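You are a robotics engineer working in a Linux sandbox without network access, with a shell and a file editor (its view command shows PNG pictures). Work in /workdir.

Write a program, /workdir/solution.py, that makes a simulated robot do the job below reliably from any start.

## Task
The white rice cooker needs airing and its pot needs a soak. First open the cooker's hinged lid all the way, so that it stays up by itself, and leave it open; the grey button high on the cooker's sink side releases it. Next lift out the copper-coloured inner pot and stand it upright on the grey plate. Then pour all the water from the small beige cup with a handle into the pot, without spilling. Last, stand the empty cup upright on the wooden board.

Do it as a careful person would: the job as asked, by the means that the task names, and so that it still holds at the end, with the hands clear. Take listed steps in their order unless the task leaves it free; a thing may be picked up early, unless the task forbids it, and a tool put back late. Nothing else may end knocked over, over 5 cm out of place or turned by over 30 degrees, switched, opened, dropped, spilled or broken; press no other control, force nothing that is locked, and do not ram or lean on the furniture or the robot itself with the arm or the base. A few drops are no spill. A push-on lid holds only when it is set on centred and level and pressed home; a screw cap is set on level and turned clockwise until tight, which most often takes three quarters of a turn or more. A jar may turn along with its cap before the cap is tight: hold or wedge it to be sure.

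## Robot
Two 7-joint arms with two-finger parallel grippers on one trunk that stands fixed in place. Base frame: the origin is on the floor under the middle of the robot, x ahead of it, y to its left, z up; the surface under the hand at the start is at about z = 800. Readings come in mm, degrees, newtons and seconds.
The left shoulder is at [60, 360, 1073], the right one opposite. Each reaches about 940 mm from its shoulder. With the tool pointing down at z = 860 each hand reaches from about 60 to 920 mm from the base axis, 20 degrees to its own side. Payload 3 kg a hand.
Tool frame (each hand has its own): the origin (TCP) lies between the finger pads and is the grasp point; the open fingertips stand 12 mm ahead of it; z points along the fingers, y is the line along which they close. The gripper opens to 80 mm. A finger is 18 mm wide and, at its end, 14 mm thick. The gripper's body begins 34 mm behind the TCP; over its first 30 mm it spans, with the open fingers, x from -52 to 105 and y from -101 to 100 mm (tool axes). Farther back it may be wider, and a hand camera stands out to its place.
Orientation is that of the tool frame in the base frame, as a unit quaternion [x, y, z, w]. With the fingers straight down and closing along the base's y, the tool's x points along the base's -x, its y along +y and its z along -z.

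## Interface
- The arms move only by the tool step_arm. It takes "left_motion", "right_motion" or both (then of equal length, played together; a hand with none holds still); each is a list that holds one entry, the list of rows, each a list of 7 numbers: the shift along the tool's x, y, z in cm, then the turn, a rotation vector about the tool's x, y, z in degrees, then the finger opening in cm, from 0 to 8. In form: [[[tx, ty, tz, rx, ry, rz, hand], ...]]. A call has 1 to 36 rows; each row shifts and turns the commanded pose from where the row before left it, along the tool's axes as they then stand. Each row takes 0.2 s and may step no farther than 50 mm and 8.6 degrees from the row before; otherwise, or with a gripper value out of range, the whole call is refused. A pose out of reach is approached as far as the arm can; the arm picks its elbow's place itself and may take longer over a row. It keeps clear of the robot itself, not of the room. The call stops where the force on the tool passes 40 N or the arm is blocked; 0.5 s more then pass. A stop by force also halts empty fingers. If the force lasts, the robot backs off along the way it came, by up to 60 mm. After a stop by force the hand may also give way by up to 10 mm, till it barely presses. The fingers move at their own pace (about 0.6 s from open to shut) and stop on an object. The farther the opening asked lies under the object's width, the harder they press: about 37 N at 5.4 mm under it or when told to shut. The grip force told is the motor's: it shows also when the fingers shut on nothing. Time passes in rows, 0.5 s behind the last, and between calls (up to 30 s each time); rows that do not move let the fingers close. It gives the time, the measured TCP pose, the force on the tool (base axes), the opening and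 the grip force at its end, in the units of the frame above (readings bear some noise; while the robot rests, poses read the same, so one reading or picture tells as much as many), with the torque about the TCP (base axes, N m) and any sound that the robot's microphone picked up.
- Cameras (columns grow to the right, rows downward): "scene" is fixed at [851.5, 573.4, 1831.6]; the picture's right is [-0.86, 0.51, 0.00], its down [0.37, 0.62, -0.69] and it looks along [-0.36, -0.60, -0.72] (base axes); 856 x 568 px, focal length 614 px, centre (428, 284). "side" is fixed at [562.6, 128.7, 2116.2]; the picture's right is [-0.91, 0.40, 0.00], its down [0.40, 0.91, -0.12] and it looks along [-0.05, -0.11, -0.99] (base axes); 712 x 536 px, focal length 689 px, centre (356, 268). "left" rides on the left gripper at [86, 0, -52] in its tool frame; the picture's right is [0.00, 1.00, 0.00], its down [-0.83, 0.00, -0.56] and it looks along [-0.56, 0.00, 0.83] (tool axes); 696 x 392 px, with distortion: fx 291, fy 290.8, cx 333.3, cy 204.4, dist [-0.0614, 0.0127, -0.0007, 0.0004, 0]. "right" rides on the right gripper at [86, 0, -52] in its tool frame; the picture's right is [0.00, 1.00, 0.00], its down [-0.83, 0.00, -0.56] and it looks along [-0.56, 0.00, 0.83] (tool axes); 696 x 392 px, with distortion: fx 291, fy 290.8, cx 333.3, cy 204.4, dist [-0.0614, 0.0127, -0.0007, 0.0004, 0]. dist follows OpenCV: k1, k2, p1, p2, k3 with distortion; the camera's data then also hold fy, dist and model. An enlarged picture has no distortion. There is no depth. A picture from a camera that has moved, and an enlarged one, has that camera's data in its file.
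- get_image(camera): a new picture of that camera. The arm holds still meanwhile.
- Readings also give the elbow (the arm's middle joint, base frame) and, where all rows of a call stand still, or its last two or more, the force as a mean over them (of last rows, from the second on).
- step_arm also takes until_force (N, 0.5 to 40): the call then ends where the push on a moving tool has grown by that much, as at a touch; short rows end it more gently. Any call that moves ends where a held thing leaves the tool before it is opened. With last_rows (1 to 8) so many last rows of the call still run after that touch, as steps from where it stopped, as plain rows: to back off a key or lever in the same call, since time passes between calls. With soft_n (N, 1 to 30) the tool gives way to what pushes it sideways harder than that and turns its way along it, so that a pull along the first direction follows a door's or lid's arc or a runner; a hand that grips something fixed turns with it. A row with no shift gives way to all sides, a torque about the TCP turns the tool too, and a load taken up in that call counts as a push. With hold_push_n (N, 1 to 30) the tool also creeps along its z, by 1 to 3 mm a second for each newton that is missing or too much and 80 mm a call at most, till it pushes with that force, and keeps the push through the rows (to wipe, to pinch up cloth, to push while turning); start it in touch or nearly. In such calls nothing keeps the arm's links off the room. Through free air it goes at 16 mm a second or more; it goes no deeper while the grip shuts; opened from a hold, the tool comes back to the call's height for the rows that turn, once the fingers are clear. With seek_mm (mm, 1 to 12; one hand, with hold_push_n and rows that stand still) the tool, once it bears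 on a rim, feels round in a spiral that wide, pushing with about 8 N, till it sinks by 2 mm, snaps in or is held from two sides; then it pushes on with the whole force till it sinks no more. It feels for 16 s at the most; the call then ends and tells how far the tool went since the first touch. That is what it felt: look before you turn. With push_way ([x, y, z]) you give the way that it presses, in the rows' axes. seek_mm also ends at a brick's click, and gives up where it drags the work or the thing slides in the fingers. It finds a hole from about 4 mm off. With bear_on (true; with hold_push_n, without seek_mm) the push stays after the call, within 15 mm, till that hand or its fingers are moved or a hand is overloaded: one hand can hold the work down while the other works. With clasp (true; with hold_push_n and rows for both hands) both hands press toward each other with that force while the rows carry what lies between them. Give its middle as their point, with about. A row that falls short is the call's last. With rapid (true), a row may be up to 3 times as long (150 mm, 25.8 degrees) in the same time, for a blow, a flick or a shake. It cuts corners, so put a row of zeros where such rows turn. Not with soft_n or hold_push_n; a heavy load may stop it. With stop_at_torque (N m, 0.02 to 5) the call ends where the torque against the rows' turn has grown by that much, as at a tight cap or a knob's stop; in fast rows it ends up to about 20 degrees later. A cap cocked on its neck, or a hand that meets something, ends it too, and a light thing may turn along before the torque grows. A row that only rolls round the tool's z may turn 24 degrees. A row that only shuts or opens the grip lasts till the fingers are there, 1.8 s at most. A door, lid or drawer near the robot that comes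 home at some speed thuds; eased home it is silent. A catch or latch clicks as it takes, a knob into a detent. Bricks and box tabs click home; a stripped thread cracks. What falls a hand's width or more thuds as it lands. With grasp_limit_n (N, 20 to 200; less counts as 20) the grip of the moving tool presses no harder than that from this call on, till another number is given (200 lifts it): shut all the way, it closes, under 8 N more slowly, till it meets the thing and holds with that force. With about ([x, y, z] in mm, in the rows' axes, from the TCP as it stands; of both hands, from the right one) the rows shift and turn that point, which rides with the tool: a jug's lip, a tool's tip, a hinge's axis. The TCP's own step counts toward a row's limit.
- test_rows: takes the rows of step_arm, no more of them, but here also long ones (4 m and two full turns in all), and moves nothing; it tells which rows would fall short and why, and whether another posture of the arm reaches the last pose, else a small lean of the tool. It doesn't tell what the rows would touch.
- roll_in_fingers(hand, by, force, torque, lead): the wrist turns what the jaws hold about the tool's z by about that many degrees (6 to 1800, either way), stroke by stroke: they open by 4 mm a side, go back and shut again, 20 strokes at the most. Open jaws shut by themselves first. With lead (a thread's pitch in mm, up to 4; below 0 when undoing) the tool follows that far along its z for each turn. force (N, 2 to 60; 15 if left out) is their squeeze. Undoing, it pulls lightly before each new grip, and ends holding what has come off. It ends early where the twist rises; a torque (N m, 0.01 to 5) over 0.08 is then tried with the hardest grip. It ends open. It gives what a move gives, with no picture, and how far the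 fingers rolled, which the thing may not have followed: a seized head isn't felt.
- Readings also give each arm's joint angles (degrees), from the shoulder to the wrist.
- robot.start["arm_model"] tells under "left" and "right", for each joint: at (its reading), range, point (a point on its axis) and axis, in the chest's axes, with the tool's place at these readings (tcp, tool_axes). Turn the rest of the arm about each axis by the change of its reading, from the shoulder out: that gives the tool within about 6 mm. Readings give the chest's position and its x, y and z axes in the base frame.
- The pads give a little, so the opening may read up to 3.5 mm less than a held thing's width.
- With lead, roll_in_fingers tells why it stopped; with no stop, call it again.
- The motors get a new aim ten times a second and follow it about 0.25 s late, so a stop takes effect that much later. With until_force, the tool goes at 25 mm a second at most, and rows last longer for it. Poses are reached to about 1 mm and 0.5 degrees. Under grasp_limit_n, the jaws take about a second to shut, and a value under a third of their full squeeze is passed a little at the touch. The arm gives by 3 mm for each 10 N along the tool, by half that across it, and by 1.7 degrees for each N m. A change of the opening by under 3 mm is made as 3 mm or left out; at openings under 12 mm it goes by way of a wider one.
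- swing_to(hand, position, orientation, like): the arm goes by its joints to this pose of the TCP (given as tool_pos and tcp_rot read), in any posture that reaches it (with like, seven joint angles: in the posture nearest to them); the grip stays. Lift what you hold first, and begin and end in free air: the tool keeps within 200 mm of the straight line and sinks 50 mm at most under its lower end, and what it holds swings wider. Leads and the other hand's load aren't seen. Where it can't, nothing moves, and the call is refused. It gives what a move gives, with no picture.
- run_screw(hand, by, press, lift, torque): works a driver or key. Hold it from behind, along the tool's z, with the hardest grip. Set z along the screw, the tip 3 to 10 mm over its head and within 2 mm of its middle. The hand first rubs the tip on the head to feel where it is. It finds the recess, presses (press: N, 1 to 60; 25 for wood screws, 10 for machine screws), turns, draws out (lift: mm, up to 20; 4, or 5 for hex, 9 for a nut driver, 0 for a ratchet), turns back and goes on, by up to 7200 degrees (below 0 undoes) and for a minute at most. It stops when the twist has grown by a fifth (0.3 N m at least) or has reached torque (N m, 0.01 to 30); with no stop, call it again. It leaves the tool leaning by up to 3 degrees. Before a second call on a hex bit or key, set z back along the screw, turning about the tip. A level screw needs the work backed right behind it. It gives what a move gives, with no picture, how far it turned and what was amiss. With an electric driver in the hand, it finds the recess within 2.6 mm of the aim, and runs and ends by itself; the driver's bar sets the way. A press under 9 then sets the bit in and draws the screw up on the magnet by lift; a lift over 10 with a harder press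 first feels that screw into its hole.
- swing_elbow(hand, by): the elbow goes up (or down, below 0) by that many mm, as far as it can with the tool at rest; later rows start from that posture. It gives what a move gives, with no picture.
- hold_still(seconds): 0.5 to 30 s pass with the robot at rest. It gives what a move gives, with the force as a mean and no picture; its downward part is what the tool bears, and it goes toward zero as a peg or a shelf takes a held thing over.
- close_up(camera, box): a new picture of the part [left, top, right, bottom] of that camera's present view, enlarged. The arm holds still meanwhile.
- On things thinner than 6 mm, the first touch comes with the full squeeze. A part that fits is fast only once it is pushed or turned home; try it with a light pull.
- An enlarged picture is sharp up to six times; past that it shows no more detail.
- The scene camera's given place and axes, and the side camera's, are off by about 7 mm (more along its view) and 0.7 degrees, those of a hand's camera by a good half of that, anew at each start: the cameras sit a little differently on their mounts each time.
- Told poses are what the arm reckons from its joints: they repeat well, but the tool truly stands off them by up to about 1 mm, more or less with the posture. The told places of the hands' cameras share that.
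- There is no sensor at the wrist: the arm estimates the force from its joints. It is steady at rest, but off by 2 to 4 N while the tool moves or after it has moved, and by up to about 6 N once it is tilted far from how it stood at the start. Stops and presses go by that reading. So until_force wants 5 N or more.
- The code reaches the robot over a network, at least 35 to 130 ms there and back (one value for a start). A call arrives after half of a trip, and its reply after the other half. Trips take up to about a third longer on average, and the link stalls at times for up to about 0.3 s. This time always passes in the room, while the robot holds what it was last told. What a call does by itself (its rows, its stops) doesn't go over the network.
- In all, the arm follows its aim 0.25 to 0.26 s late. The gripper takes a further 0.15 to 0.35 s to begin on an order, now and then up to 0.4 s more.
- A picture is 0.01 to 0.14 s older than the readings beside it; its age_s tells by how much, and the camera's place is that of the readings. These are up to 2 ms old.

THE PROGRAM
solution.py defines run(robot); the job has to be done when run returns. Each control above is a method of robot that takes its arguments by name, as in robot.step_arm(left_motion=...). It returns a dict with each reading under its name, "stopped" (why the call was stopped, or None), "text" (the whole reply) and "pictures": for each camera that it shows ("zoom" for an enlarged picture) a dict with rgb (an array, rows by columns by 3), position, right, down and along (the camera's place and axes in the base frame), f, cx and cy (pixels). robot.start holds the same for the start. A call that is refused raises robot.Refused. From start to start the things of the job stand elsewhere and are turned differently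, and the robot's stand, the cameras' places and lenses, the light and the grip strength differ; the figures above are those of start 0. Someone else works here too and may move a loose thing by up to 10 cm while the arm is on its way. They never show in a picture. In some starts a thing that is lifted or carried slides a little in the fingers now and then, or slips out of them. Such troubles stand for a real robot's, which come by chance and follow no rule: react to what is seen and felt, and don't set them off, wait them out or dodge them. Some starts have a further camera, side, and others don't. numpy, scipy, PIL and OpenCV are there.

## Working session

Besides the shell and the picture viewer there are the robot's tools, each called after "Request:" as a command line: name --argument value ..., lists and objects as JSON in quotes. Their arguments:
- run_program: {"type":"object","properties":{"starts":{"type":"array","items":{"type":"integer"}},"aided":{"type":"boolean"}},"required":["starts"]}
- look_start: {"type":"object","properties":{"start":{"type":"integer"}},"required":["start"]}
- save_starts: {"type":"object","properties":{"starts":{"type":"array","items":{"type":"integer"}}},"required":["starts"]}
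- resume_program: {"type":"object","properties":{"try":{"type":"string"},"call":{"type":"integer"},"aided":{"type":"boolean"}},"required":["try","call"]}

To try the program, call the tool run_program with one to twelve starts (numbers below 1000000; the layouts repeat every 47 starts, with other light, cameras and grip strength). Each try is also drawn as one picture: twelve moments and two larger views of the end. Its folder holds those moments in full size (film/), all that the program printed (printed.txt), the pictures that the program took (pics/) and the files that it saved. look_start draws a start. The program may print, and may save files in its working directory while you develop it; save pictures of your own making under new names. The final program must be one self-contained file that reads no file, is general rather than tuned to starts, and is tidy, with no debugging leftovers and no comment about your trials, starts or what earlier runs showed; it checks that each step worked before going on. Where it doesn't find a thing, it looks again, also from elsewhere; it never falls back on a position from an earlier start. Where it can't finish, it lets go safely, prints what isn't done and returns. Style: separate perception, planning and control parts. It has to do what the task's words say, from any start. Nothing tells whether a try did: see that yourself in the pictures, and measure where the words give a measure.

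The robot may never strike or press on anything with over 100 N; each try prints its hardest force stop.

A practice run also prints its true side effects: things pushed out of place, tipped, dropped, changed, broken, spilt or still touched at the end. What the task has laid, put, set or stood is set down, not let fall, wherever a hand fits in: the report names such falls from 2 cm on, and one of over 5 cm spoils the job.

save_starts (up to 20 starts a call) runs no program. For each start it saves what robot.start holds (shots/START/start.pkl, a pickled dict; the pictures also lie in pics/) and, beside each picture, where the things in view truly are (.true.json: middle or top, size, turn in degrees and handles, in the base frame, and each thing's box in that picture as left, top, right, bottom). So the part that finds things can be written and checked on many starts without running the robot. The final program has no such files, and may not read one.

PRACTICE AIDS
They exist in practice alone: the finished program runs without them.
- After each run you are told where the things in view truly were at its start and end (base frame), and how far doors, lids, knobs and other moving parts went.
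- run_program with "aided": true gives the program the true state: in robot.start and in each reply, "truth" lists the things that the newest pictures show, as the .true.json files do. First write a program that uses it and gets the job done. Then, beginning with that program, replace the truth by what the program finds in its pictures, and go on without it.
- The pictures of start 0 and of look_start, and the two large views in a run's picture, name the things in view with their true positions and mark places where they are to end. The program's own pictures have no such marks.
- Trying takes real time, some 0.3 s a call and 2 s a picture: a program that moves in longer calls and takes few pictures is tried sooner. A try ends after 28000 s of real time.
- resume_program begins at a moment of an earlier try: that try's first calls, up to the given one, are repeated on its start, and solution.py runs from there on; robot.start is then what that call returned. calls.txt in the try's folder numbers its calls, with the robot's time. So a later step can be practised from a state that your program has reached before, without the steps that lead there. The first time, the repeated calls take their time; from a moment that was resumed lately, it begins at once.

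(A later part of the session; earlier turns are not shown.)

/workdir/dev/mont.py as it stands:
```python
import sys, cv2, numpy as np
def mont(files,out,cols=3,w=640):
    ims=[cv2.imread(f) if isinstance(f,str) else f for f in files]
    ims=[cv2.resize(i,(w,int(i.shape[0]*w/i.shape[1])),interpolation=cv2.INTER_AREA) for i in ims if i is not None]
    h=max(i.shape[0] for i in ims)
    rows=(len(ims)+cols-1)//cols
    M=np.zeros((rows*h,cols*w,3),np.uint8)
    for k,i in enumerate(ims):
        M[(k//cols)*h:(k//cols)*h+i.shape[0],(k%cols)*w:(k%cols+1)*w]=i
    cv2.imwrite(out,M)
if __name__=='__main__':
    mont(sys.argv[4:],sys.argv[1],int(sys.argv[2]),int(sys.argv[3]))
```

View /workdir/out/m1.png

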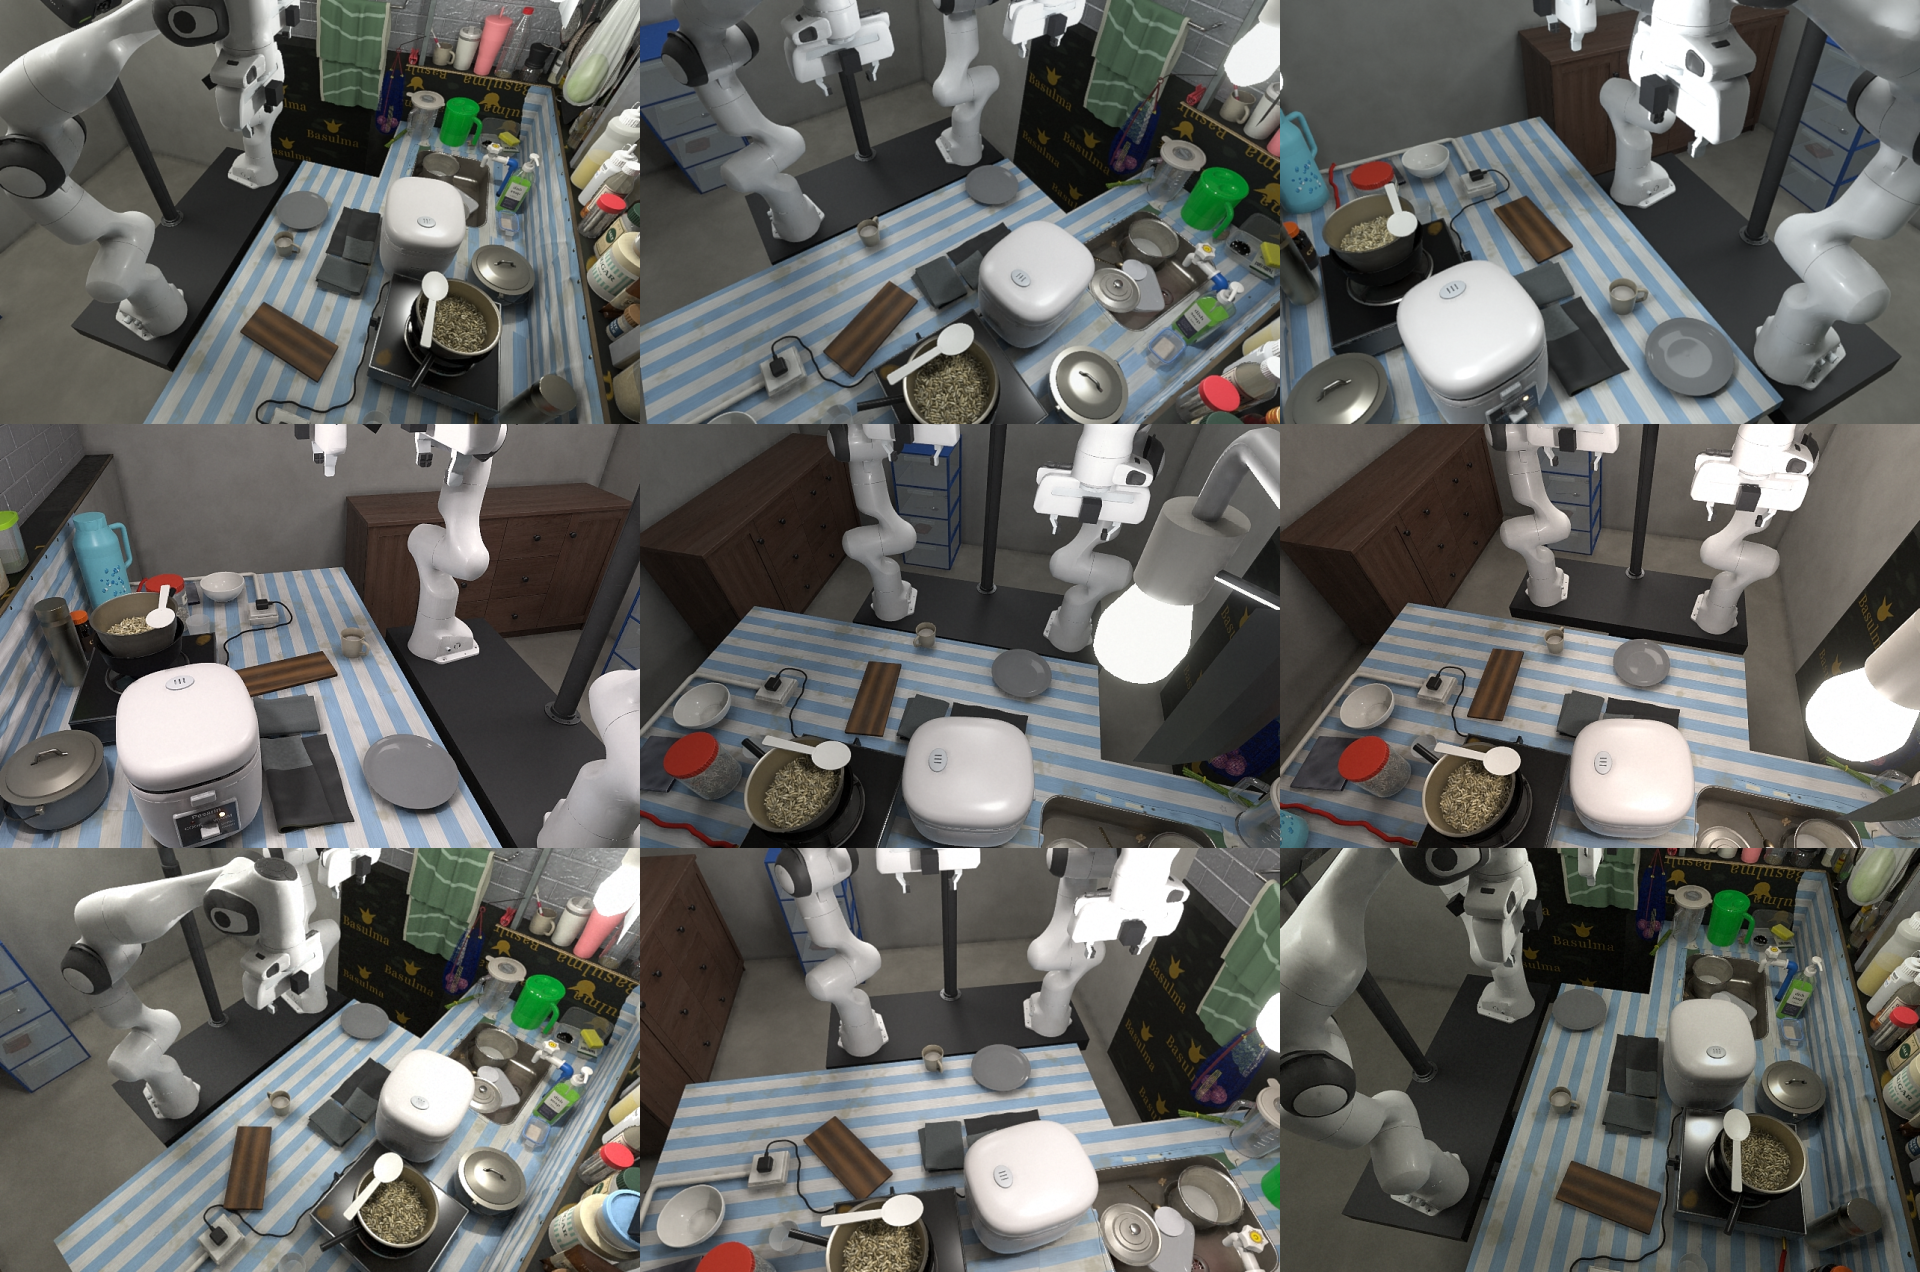

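View /workdir/out/m2.png

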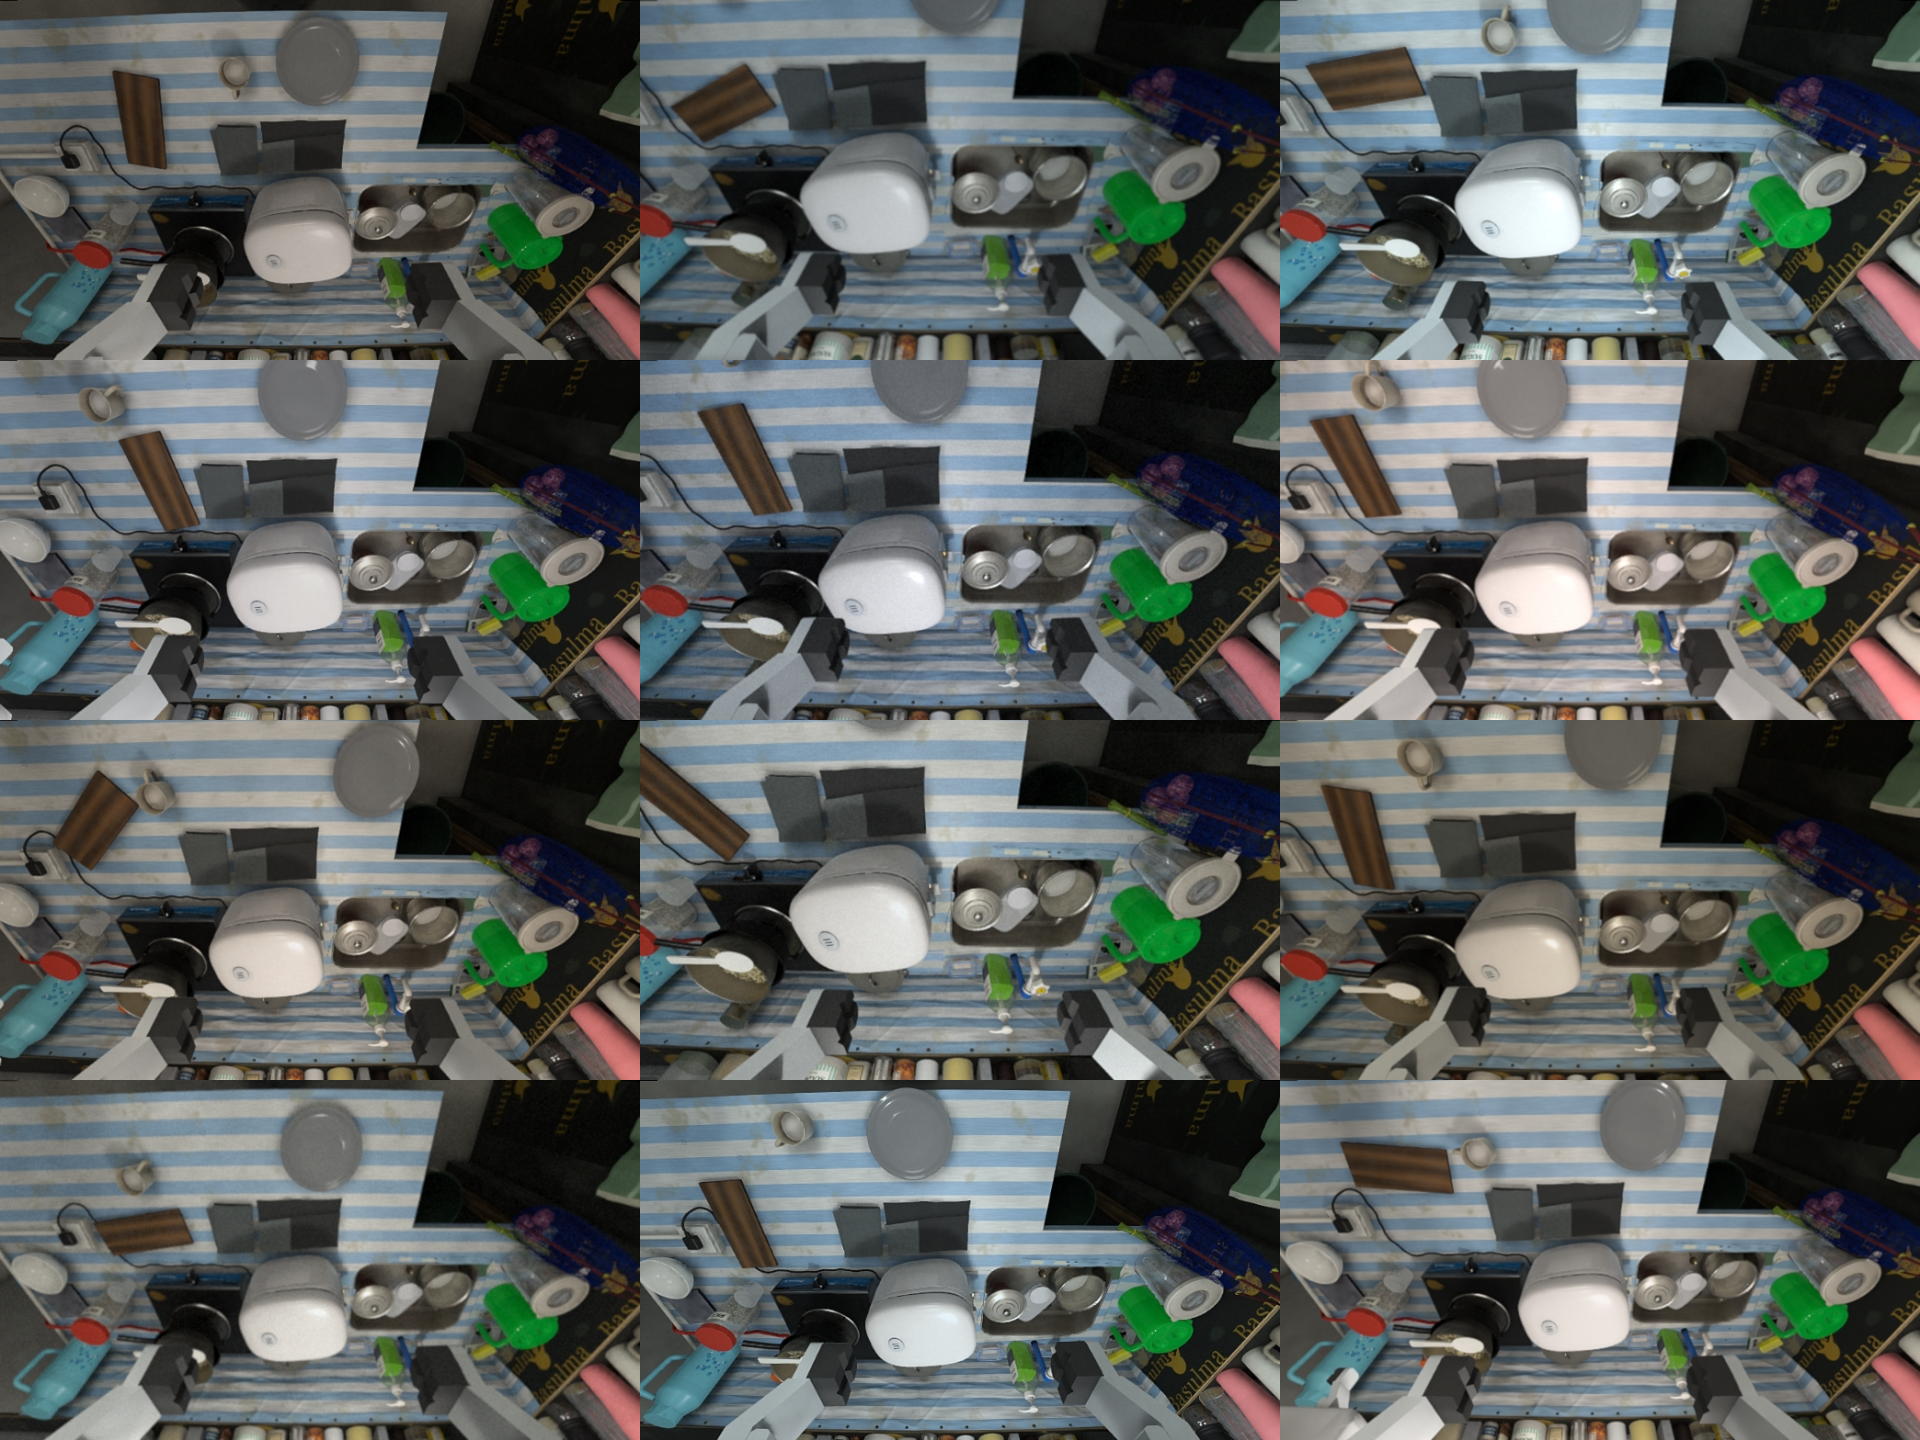

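```bash
cd /workdir; python3 -c "
import cv2
a=cv2.imread('shots/4/pics/000_scene.png'); print(a.shape)
h,w=a.shape[:2]
c=a[int(h*.5):,int(w*.12):int(w*.5)]
cv2.imwrite('out/a.png',cv2.resize(c,None,fx=3.5,fy=3.5,interpolation=cv2.INTER_CUBIC))
"; python3 dev/mont.py out/m1.png 3 640 shots/{10,11,12,13,14,15,16,17,18}/pics/000_scene.png; cat shots/12/pics/*.true.json | grep -o '{"name": "rice paddle[^}]*}'
```

```text
(568, 856, 3)
{"name": "rice paddle", "centre": [776.0, -232.0, 1054.0], "size": [201.0, 60.0, 7.0], "yaw": 90.0, "tilt": 0, "foot_top_z": [1051.0, 1058.0], "box": [140, 278, 222, 297]}
{"name": "rice paddle", "centre": [776.0, -232.0, 1054.0], "size": [201.0, 60.0, 7.0], "yaw": 90.0, "tilt": 0, "foot_top_z": [1051.0, 1058.0], "box": [236, 264, 347, 289]}
{"name": "rice paddle", "centre": [776.0, -232.0, 1054.0], "size": [201.0, 60.0, 7.0], "yaw": 90.0, "tilt": 0, "foot_top_z": [1051.0, 1058.0], "box": [454, 438, 537, 539]}
{"name": "rice paddle", "centre": [776.0, -232.0, 1054.0], "size": [201.0, 60.0, 7.0], "yaw": 90.0, "tilt": 0, "foot_top_z": [1051.0, 1058.0], "box": [219, 72, 258, 161]}
```

View /workdir/out/a.png

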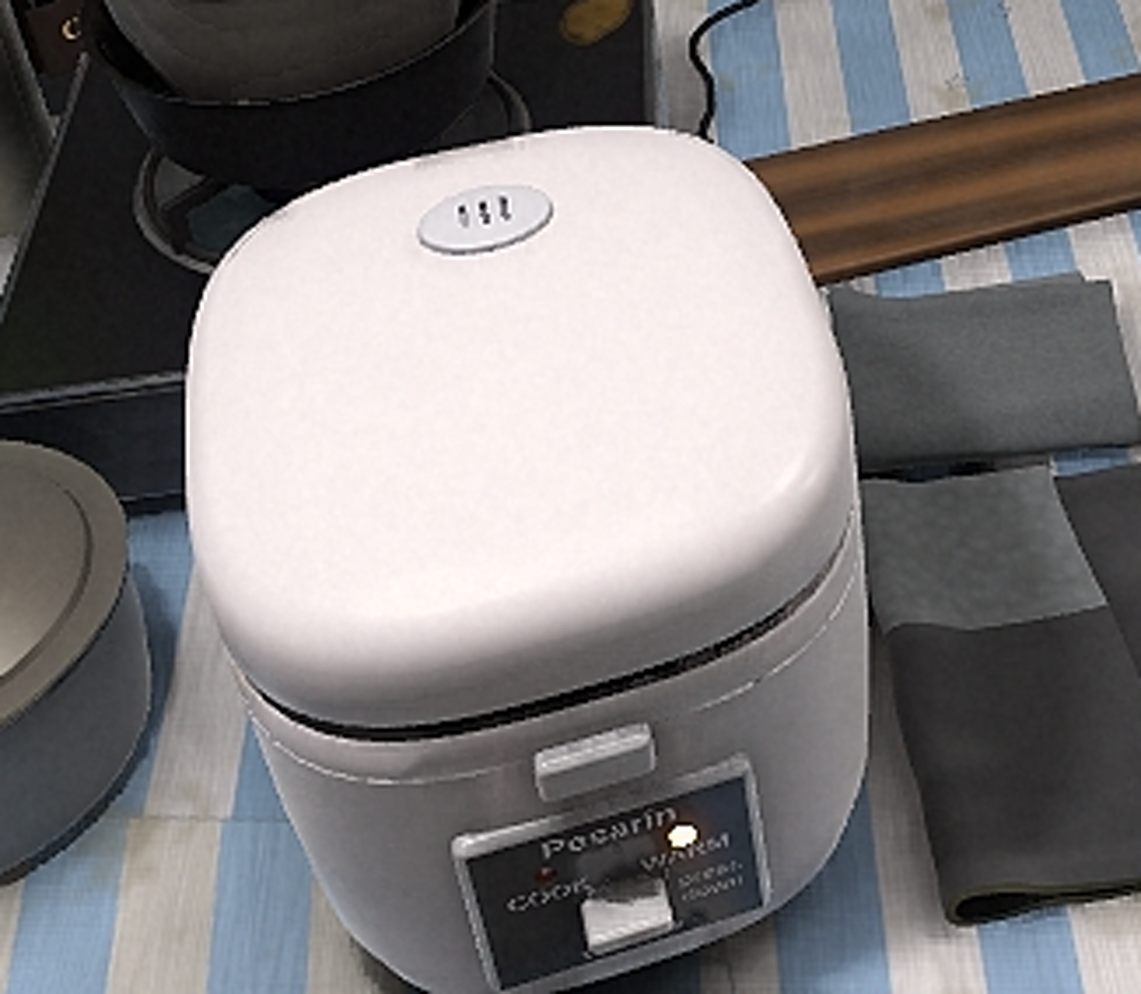

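View /workdir/out/m1.png

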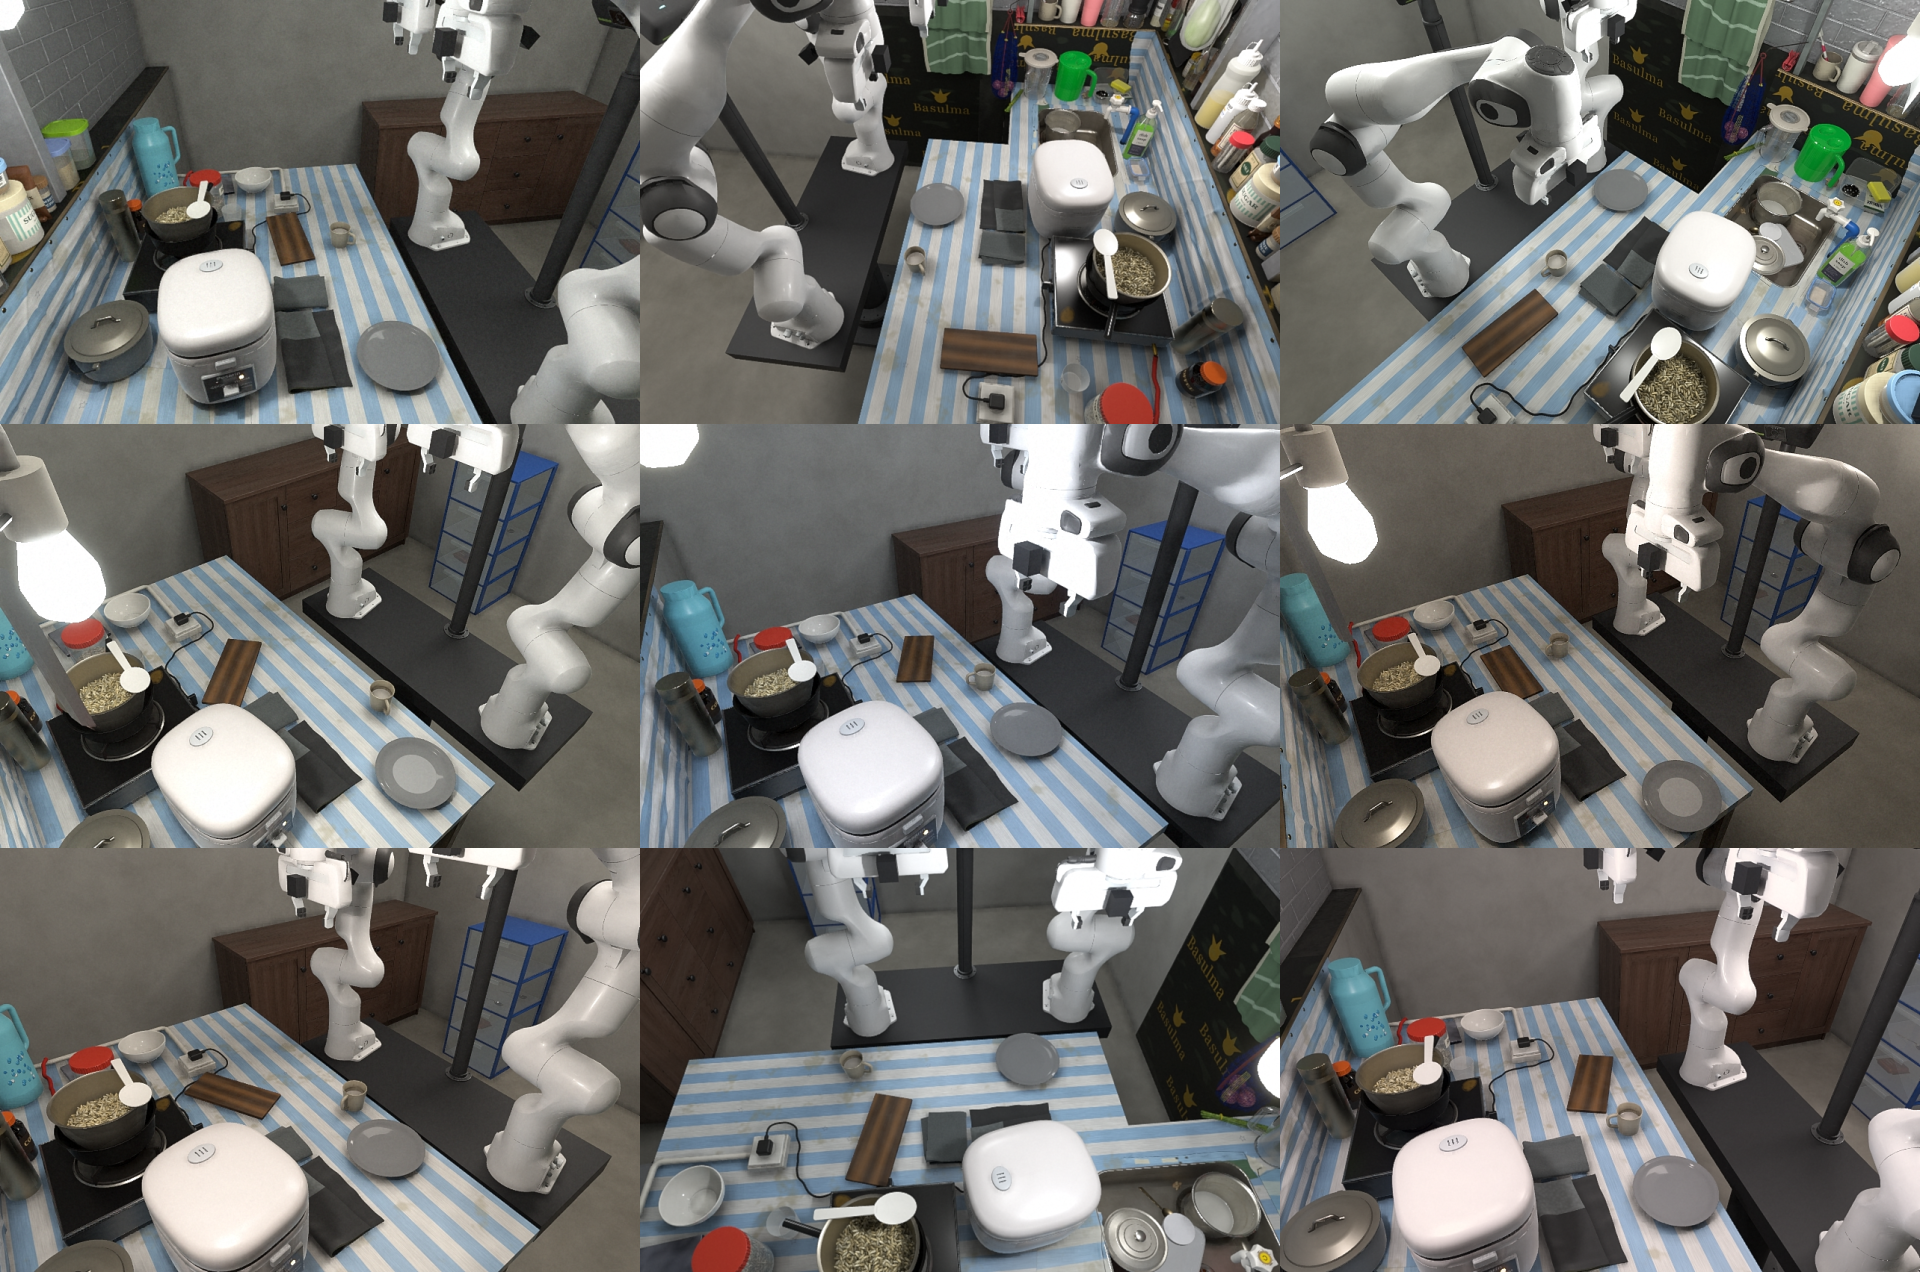

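```bash
cd /workdir; cat > dev/lib.py <<'E'
import numpy as np, cv2, pickle, json, os
from scipy.spatial.transform import Rotation as Rot
np.set_printoptions(precision=1, suppress=True, linewidth=200)
UP=np.array([0,0,1.])
def unit(v):
    v=np.asarray(v,float); return v/np.linalg.norm(v)
def frame(z,xhint):
    z=unit(z); x=np.asarray(xhint,float); x=unit(x-z*(x@z)); return np.column_stack([x,np.cross(z,x),z])
def rot(axis,deg): return Rot.from_rotvec(unit(axis)*np.radians(deg)).as_matrix()
DOWN=frame([0,0,-1],[-1,0,0])
class Arm:
    def __init__(s,robot,side,st):
        s.r=robot; s.side=side; s.st=st; s.grip=8.0 if st['last'][side+'_grip_force']<3 and st['last'][side+'_gripper_width']>70 else 0
    @property
    def last(s): return s.st['last']
    @property
    def p(s): return np.array(s.last[s.side+'_tool_pos'],float)
    @property
    def R(s): return Rot.from_quat(s.last[s.side+'_tcp_rot']).as_matrix()
    @property
    def F(s): return np.array(s.last[s.side+'_wrist_force'],float)
    def rows(s,way,mm=40,deg=7):
        p,R=s.p,s.R; rows=[]
        for p1,R1 in way:
            p1=np.asarray(p1,float)
            rv=Rot.from_matrix(R.T@R1).as_rotvec()
            n=max(1,int(np.ceil(max(np.linalg.norm(p1-p)/mm,np.degrees(np.linalg.norm(rv))/deg))))
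            d=(p1-p)/n; dR=Rot.from_rotvec(rv/n).as_matrix()
            for k in range(n):
                rows.append([*(R.T@d/10),*np.degrees(rv/n),s.grip]); R=R@dR
            p,R=p1,R1
        return [[float(v) for v in r] for r in rows]
    def say(s,tag=''):
        L=s.last;k=s.side
        print(tag,k,'t',L['time'],'p',s.p,'z',np.round(s.R[:,2],2).tolist(),'F',s.F,'M',L[k+'_moment'],'w',L[k+'_gripper_width'],'g',L[k+'_grip_force'],'q',L[k+'_joint angles'],'el',L[k+'_elbow'],'stop',L['stopped'], L.get('sound'))
    def step(s,rows,**kw):
        for i in range(0,len(rows),36):
            s.st['last']=s.r.step_arm(**{s.side+'_motion':[rows[i:i+36]]},**kw)
            if s.last['stopped']: break
        return s.last
    def go(s,p,R=None,mm=40,deg=7,tag='',**kw):
        return s.path([(p,s.R if R is None else R)],mm,deg,tag,**kw)
    def path(s,way,mm=40,deg=7,tag='',**kw):
        s.step(s.rows(way,mm,deg),**kw)
        s.say(tag+' err %.1f/%.1f'%(np.linalg.norm(s.p-way[-1][0]),np.degrees(Rot.from_matrix(s.R.T@way[-1][1]).magnitude())))
        return s.last
    def hand(s,w,n=1,**kw):
        s.grip=w; s.step([[0,0,0,0,0,0,w]]*n,**kw); s.say('hand')
    def test(s,way):
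        print(s.r.test_rows(**{s.side+'_motion':[s.rows(way,200,40)]})['text'])
def setup(robot):
    st={'last':robot.start}
    return Arm(robot,'left',st),Arm(robot,'right',st)
def truth(d):
    return {t['name']:t for t in d.get('truth',[])}
E
cat > dev/e1.py <<'E'
def run(robot):
    print(os.getcwd(), os.listdir('.'))
    L,Rr=setup(robot)
    T=truth(robot.start); print(T)
    lid=T['rice cooker lid']; c=np.array(lid['centre']); a=np.radians(9); n=np.array([-np.sin(a),np.cos(a),0]); u=np.array([np.cos(a),np.sin(a),0])
    L.go([450,400,1300],DOWN)
    print(L.last['text']); print(L.last.keys(), L.last['pictures'].keys())
    z=-n*np.cos(np.radians(20))-UP*np.sin(np.radians(20))
    R=frame(z,UP)
    tgt=c+n*300; tgt[2]=1050
    L.test([(tgt,R)])
    L.go(tgt+[0,0,100],R)
    L.go(tgt,R)
    r=robot.get_image(camera='left'); print(r['text'])
    r=robot.close_up(camera='left',box=[230,100,440,260]); print(r['text'])
    robot.get_image(camera='scene')
    L.go(tgt-n*60-UP*60,R)
    r=robot.get_image(camera='left'); print(r['text'])
    r=robot.close_up(camera='left',box=[180,50,500,330]); print(r['text'])
E
cat dev/lib.py dev/e1.py > solution.py
```

```text
(no output)
```

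Request:
run_program --starts '[1]' --aided true

```text
start 1: the program ran to its end; ended at 10 s after 10 calls; force stops 0; side effects: cooker lid was not taken as far as it goes; picture: runs/002_start1/film.png
truly, at the start (base frame, mm): rice cooker lid middle [767.0, 110.0, 1016.0], turned to 1.5 degrees (shut 0.0, open 86.0); side plate middle [337.0, 160.0, 810.0], turned 6.0 degrees; cup middle [362.0, -34.0, 834.0], turned -7.0 degrees; wooden board middle [485.0, -324.0, 806.0], turned -12.0 degrees
truly, at the end (base frame, mm): rice cooker lid middle [767.0, 110.0, 1016.0], turned to 1.5 degrees (shut 0.0, open 86.0); side plate middle [337.0, 160.0, 810.0], turned 6.0 degrees; cup middle [362.0, -34.0, 834.0], turned -7.0 degrees; wooden board middle [485.0, -324.0, 806.0], turned -12.0 degrees; lid release button middle [745.0, 249.0, 963.0], slid to -0.0 (shut 0.0, open 5.0); cook lever middle [743.0, 264.0, 885.0], slid to -0.0 (shut 0.0, open 14.0); steel pot lid middle [871.0, 382.0, 811.0], turned -90.0 degrees; rice cooker middle [767.0, 112.0, 894.0], turned -81.0 degrees; deep bowl middle [871.0, 381.0, 740.0], turned -90.0 degrees; tap knob middle [966.0, 532.0, 998.0], turned to 0.0 degrees (shut 0.0, open 180.0); jar lid middle [848.0, 516.0, 753.0], turned -90.0 degrees; plush cloth middle [568.0, 122.0, 806.0], its own corners [[479.0, 241.0, 803.0], [483.0, 7.0, 804.0], [545.0, 4.0, 808.0], [518.0, 239.0, 809.0]], 58% lying open; food box lid middle [902.0, 499.0, 743.0], turned -34.0 degrees; teaspoon middle [762.0, 508.0, 693.0], turned 32.0 degrees; food box middle [902.0, 499.0, 716.0], turned -34.0 degrees; soap pump middle [1080.0, 446.0, 1051.0], slid to -0.0 (shut 0.0, open 16.0)
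truly, parts that move: rice cooker lid turns from 0 (shut) to 86 (open) degrees: 1.5 at the start, 1.5 to 1.5 on the way, 1.5 at the end; lid release button slides from 0 (shut) to 5 (open) mm: -0 at the start, -0 to -0 on the way, -0 at the end; cook lever slides from 0 (shut) to 14 (open) mm: -0 at the start, -0 to -0 on the way, -0 at the end; tap knob turns from 0 (shut) to 180 (open) degrees: 0 at the start, 0 to 0 on the way, 0 at the end; soap pump slides from 0 (shut) to 16 (open) mm: -0 at the start, -0 to -0 on the way, -0 at the end
'cup': {'name': 'cup', 'centre': [362.0, -34.0, 834.0], 'size': [100.0, 70.0, 68.0], 'yaw': -7.0, 'tilt': 0, 'foot_top_z': [800.0, 868.0]}, 'wooden board': {'name': 'wooden board', 'centre': [485.0, -324.0, 806.0], 'size': [270.0, 115.0, 12.0], 'yaw': -12.0, 'tilt': 0, 'foot_top_z': [800.0, 812.0]}}
 err 0.8/0.1 left t 2.6 p [ 449.4  400.6 1300. ] z [-0.0, 0.0, -1.0] F [ 1.2  0.6 -2.3] M [-0.05, 0.07, 0.01] w 79.9 g 0.0 q [23.5, -29.9, -20.5, 112.1, -10.1, 96.2, 4.5] el [-11.2, 422.8, 1386.0] stop None None
time: 2.6
left_tool_pos: [449.4, 400.6, 1300.0]
left_tcp_rot: [0.0, 1.0, 0.0, -0.001]
left_wrist_force: [1.2, 0.6, -2.3]
left_moment: [-0.05, 0.07, 0.01]
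left_gripper_width: 79.9
left_grip_force: 0.0
left_joint angles: [23.5, -29.9, -20.5, 112.1, -10.1, 96.2, 4.5]
left_elbow: [-11.2, 422.8, 1386.0]
right_tool_pos: [384.5, -143.0, 1414.2]
right_tcp_rot: [0.0, 1.0, -0.001, -0.001]
right_wrist_force: [-1.3, 0.0, -0.7]
right_moment: [0.14, -0.15, -0.09]
right_gripper_width: 79.9
right_grip_force: 0.0
right_joint angles: [20.7, -18.7, 9.2, 85.9, 3.1, 112.6, 30.6]
right_elbow: [32.9, -355.9, 1397.9]
left joints allow a turn about the tool's z of: [290.0, -130.0]
chest position: [-0.0, 0.3, 1073.1]
chest axes: [[1.0, 0.0, -0.0001], [0.0, 1.0, 0.0], [0.0001, 0.0, 1.0]]
dict_keys(['stopped', 'text', 'time', 'left_tool_pos', 'left_tcp_rot', 'left_wrist_force', 'left_moment', 'left_gripper_width', 'left_grip_force', 'left_joint angles', 'left_elbow', 'right_tool_pos', 'right_tcp_rot', 'right_wrist_force', 'right_moment', 'right_gripper_width', 'right_grip_force', 'right_joint angles', 'right_elbow', "left joints allow a turn about the tool's z of", 'chest position', 'chest axes', 'truth', 'pictures']) dict_keys([])
every row is in reach
 err 1.2/0.3 left t 6.8 p [ 719.9  406.  1151.1] z [0.15, -0.93, -0.34] F [ 0.1 -1.6  0.7] M [0.16, -0.2, -0.23] w 79.9 g 0.1 q [5.3, 28.4, -34.7, 87.2, 79.6, 103.0, 62.5] el [272.9, 386.8, 1319.0] stop None None
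 err 0.6/0.2 left t 8.0 p [ 720.6  406.6 1050. ] z [0.15, -0.93, -0.34] F [ 1.  -2.1  0.9] M [0.14, -0.09, -0.28] w 79.9 g 0.0 q [5.5, 34.9, -34.1, 91.3, 81.1, 100.4, 52.9] el [299.9, 383.0, 1293.0] stop None None
taken
2.40 times; it has an f, cx and cy of its own
 err 1.3/0.5 left t 9.7 p [729.5 347.6 988.8] z [0.14, -0.93, -0.35] F [ 0.5 -1.3  0.5] M [0.06, -0.26, -0.22] w 79.9 g 0.2 q [9.0, 37.7, -30.3, 94.6, 83.9, 93.7, 49.0] el [313.3, 361.9, 1279.2] stop None None
taken
1.35 times; it has an f, cx and cy of its own
```

```bash
cd /workdir; ls -R runs/002_start1; cat runs/002_start1/calls.txt; head -c 600 runs/002_start1/printed.txt; python3 dev/mont.py out/m1.png 2 900 runs/002_start1/pics/00[1-9]*.png
```

```text
runs/002_start1:
calls.txt
film
film.png
pics
printed.txt
solution.py

runs/002_start1/film:
00_0s.png
01_0s.png
02_7s.png
03_7s.png
04_7s.png
05_7s.png
06_8s.png
07_8s.png
08_8s.png
09_8s.png
10_10s.png
11_10s.png

runs/002_start1/pics:
000_left.json
000_left.png
000_right.json
000_right.png
000_scene.json
000_scene.png
000_side.json
000_side.png
006_left.json
006_left.png
007_zoom.json
007_zoom.png
008_scene.json
008_scene.png
010_left.json
010_left.png
011_zoom.json
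011_zoom.png
1 2.6 s step_arm
2 2.7 s test_rows
3 6.8 s step_arm
4 8.0 s step_arm
5 8.1 s get_image
6 8.3 s close_up
7 8.4 s get_image
8 9.7 s step_arm
9 9.8 s get_image
10 10.0 s close_up
/workdir/runs/002_start1 ['.link', 'solution.py', 'printed.txt', 'pics']
{'rice cooker lid': {'name': 'rice cooker lid', 'centre': [767.0, 110.0, 1016.0], 'handles': [[746.0, 246.0, 1016.0]], 'moves': 'turns', 'axis': [0.99, 0.16, 0.0], 'pivot': [787.0, -16.0, 991.0], 'now': 1.5, 'shut_open': [0.0, 86.0]}, 'side plate': {'name': 'side plate', 'centre': [337.0, 160.0, 810.0], 'size': [200.0, 197.0, 20.0], 'yaw': 6.0, 'tilt': 0, 'foot_top_z': [800.0, 820.0]}, 'cup': {'name': 'cup', 'centre': [362.0, -34.0, 834.0], 'size': [100.0, 70.0, 68.0], 'yaw': -7.0, 'tilt': 0, 'foot_top_z': [800.0, 868.0]}
```

View /workdir/out/m1.png

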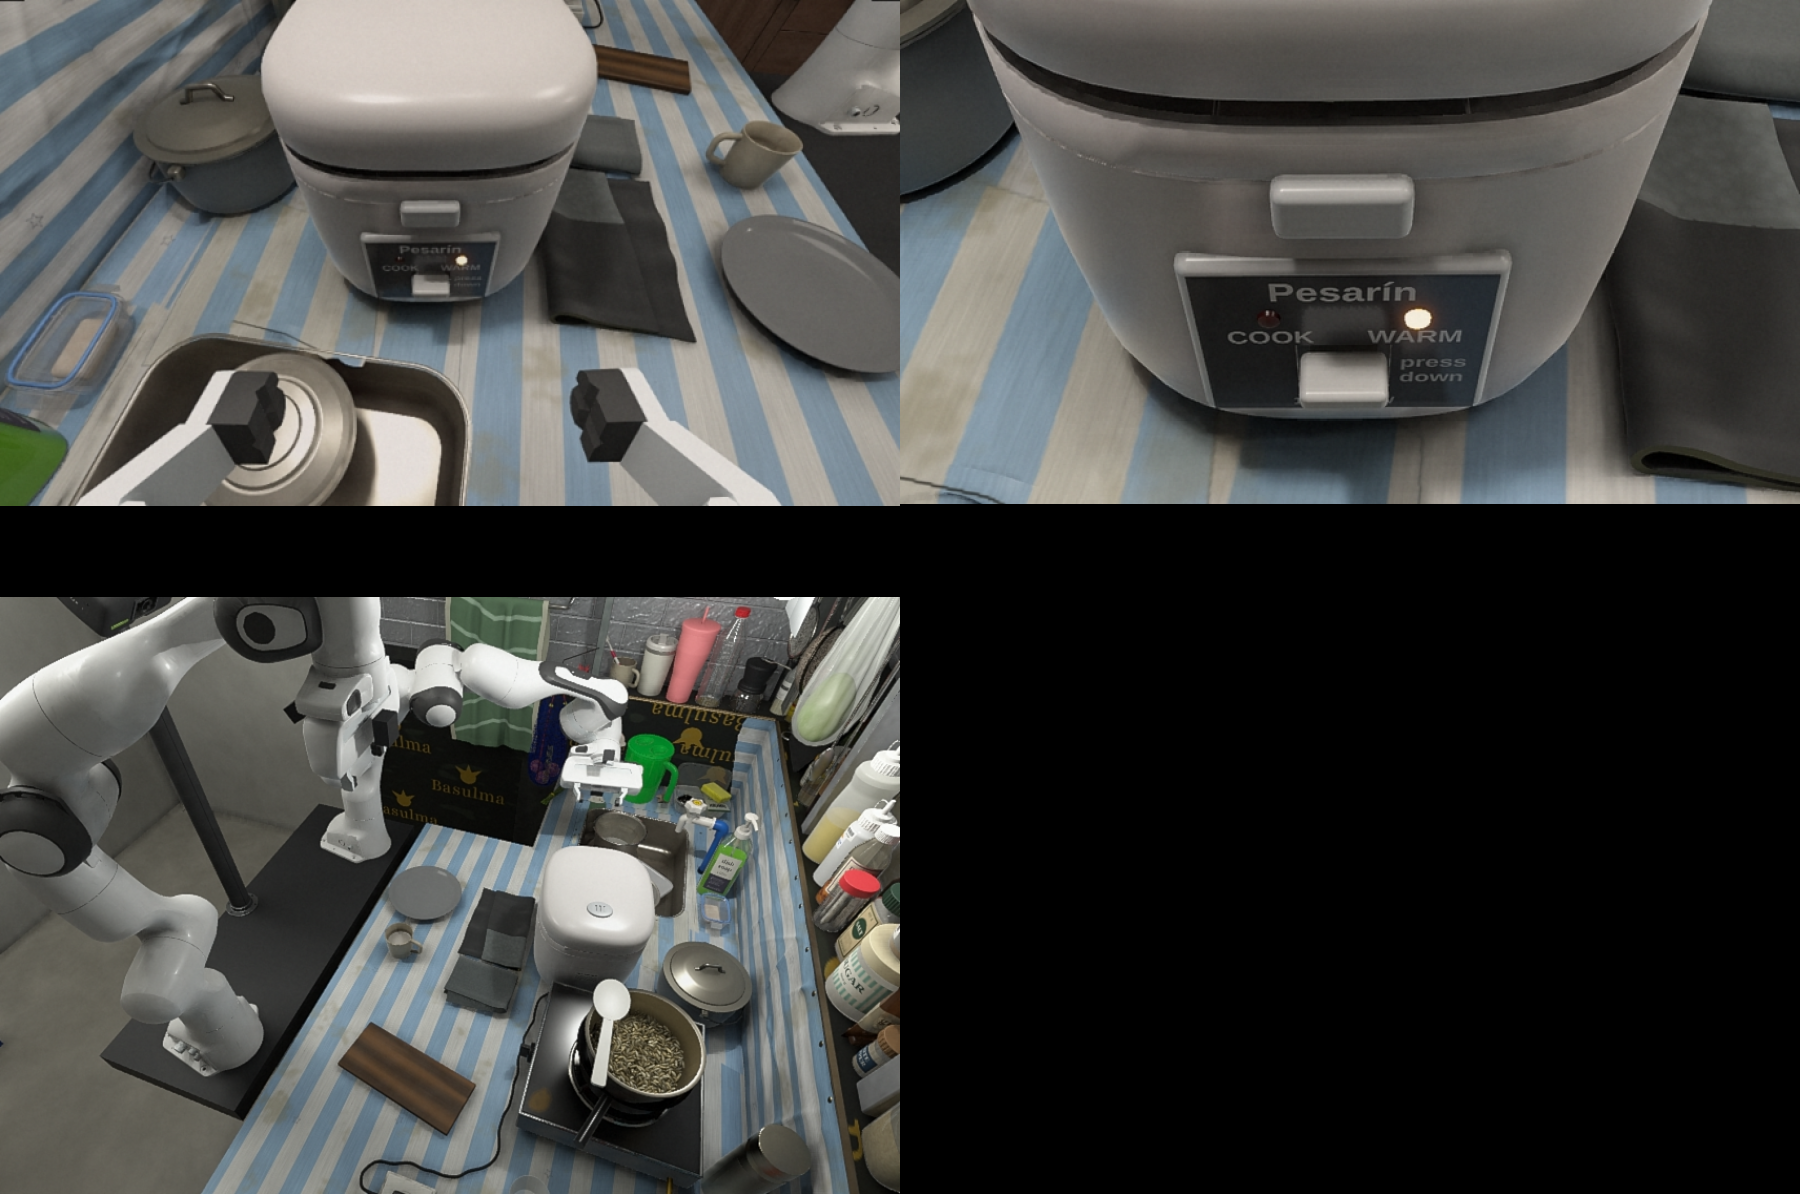

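View /workdir/runs/002_start1/film.png

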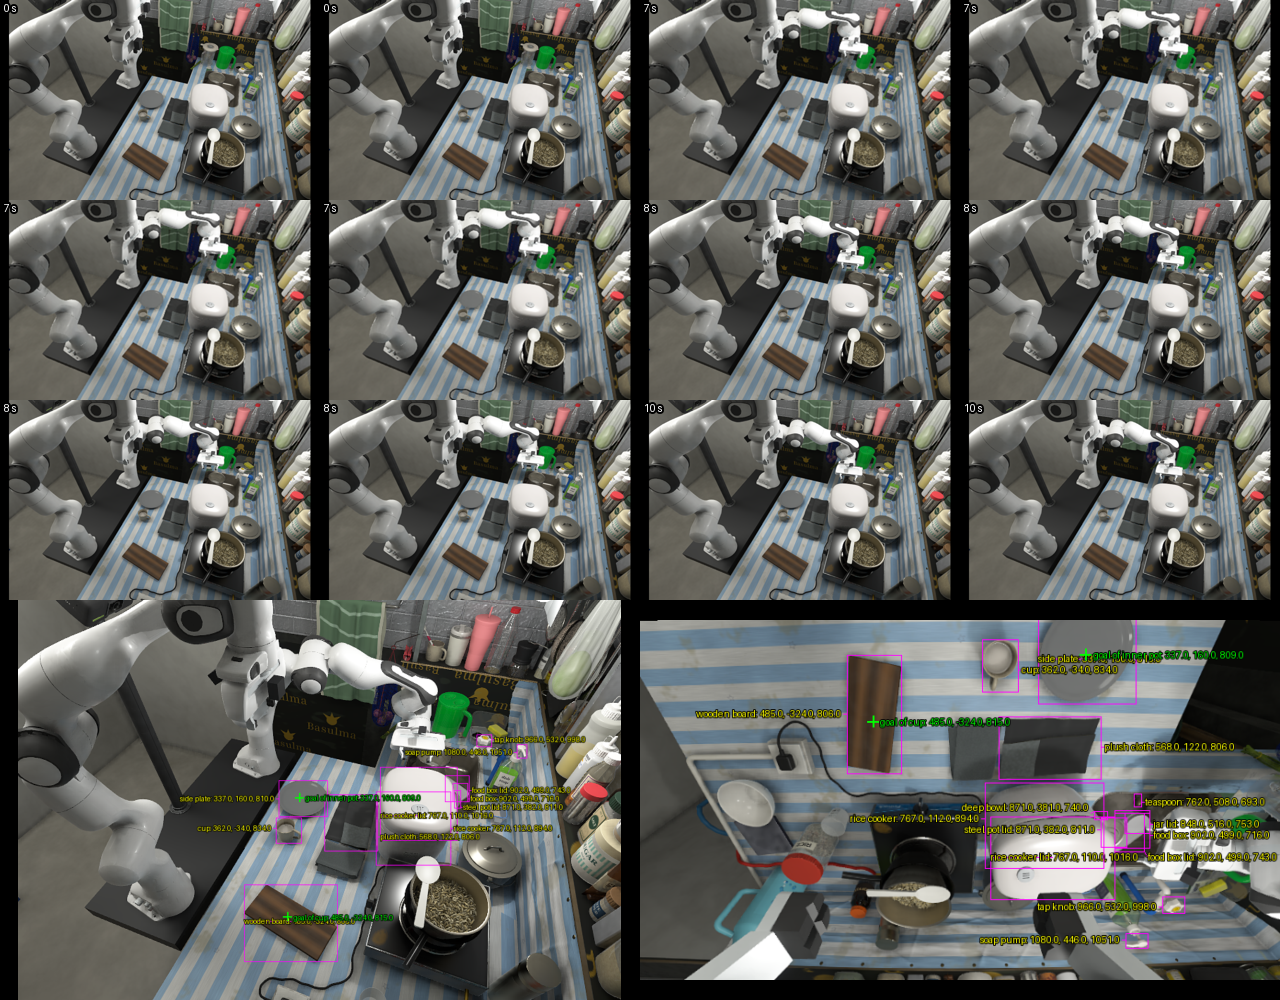

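```bash
cd /workdir; cat > dev/e1.py <<'E'
def run(robot):
    L,Rr=setup(robot)
    c=np.array([767,110,1016.]); a=np.radians(9); n=np.array([-np.sin(a),np.cos(a),0]); u=np.array([np.cos(a),np.sin(a),0])
    b=np.array([745,249,963.])
    z=-n*np.cos(np.radians(10))-UP*np.sin(np.radians(10))
    R=frame(z,UP)
    L.grip=0
    L.go(b+n*50-z*12,R)
    for t in L.last['truth']: print(t)
    robot.get_image(camera='left')
    L.go(b+n*15-z*12,R)
    L.hand(0,3)
    for k in range(14):
        L.go(b+n*(10-1.5*k)-z*12,R,tag=str(10-1.5*k))
        T=truth(L.last)
        print('    ',T['rice cooker lid']['now'],T.get('lid release button',{}).get('now'),T.get('rice cooker',{}).get('centre'))
        if T['rice cooker lid']['now']>3: print(L.last['text']); break
    L.go(b+n*60-z*12,R)
    robot.get_image(camera='left')
    robot.hold_still(seconds=2)
    L.go(b+n*140+UP*60,frame(-n*.94-UP*.34,UP))
    r=robot.get_image(camera='left')
    for t in r['truth']: print(t)
    robot.get_image(camera='scene')
E
cat dev/lib.py dev/e1.py > solution.py
```

```text
(no output)
```

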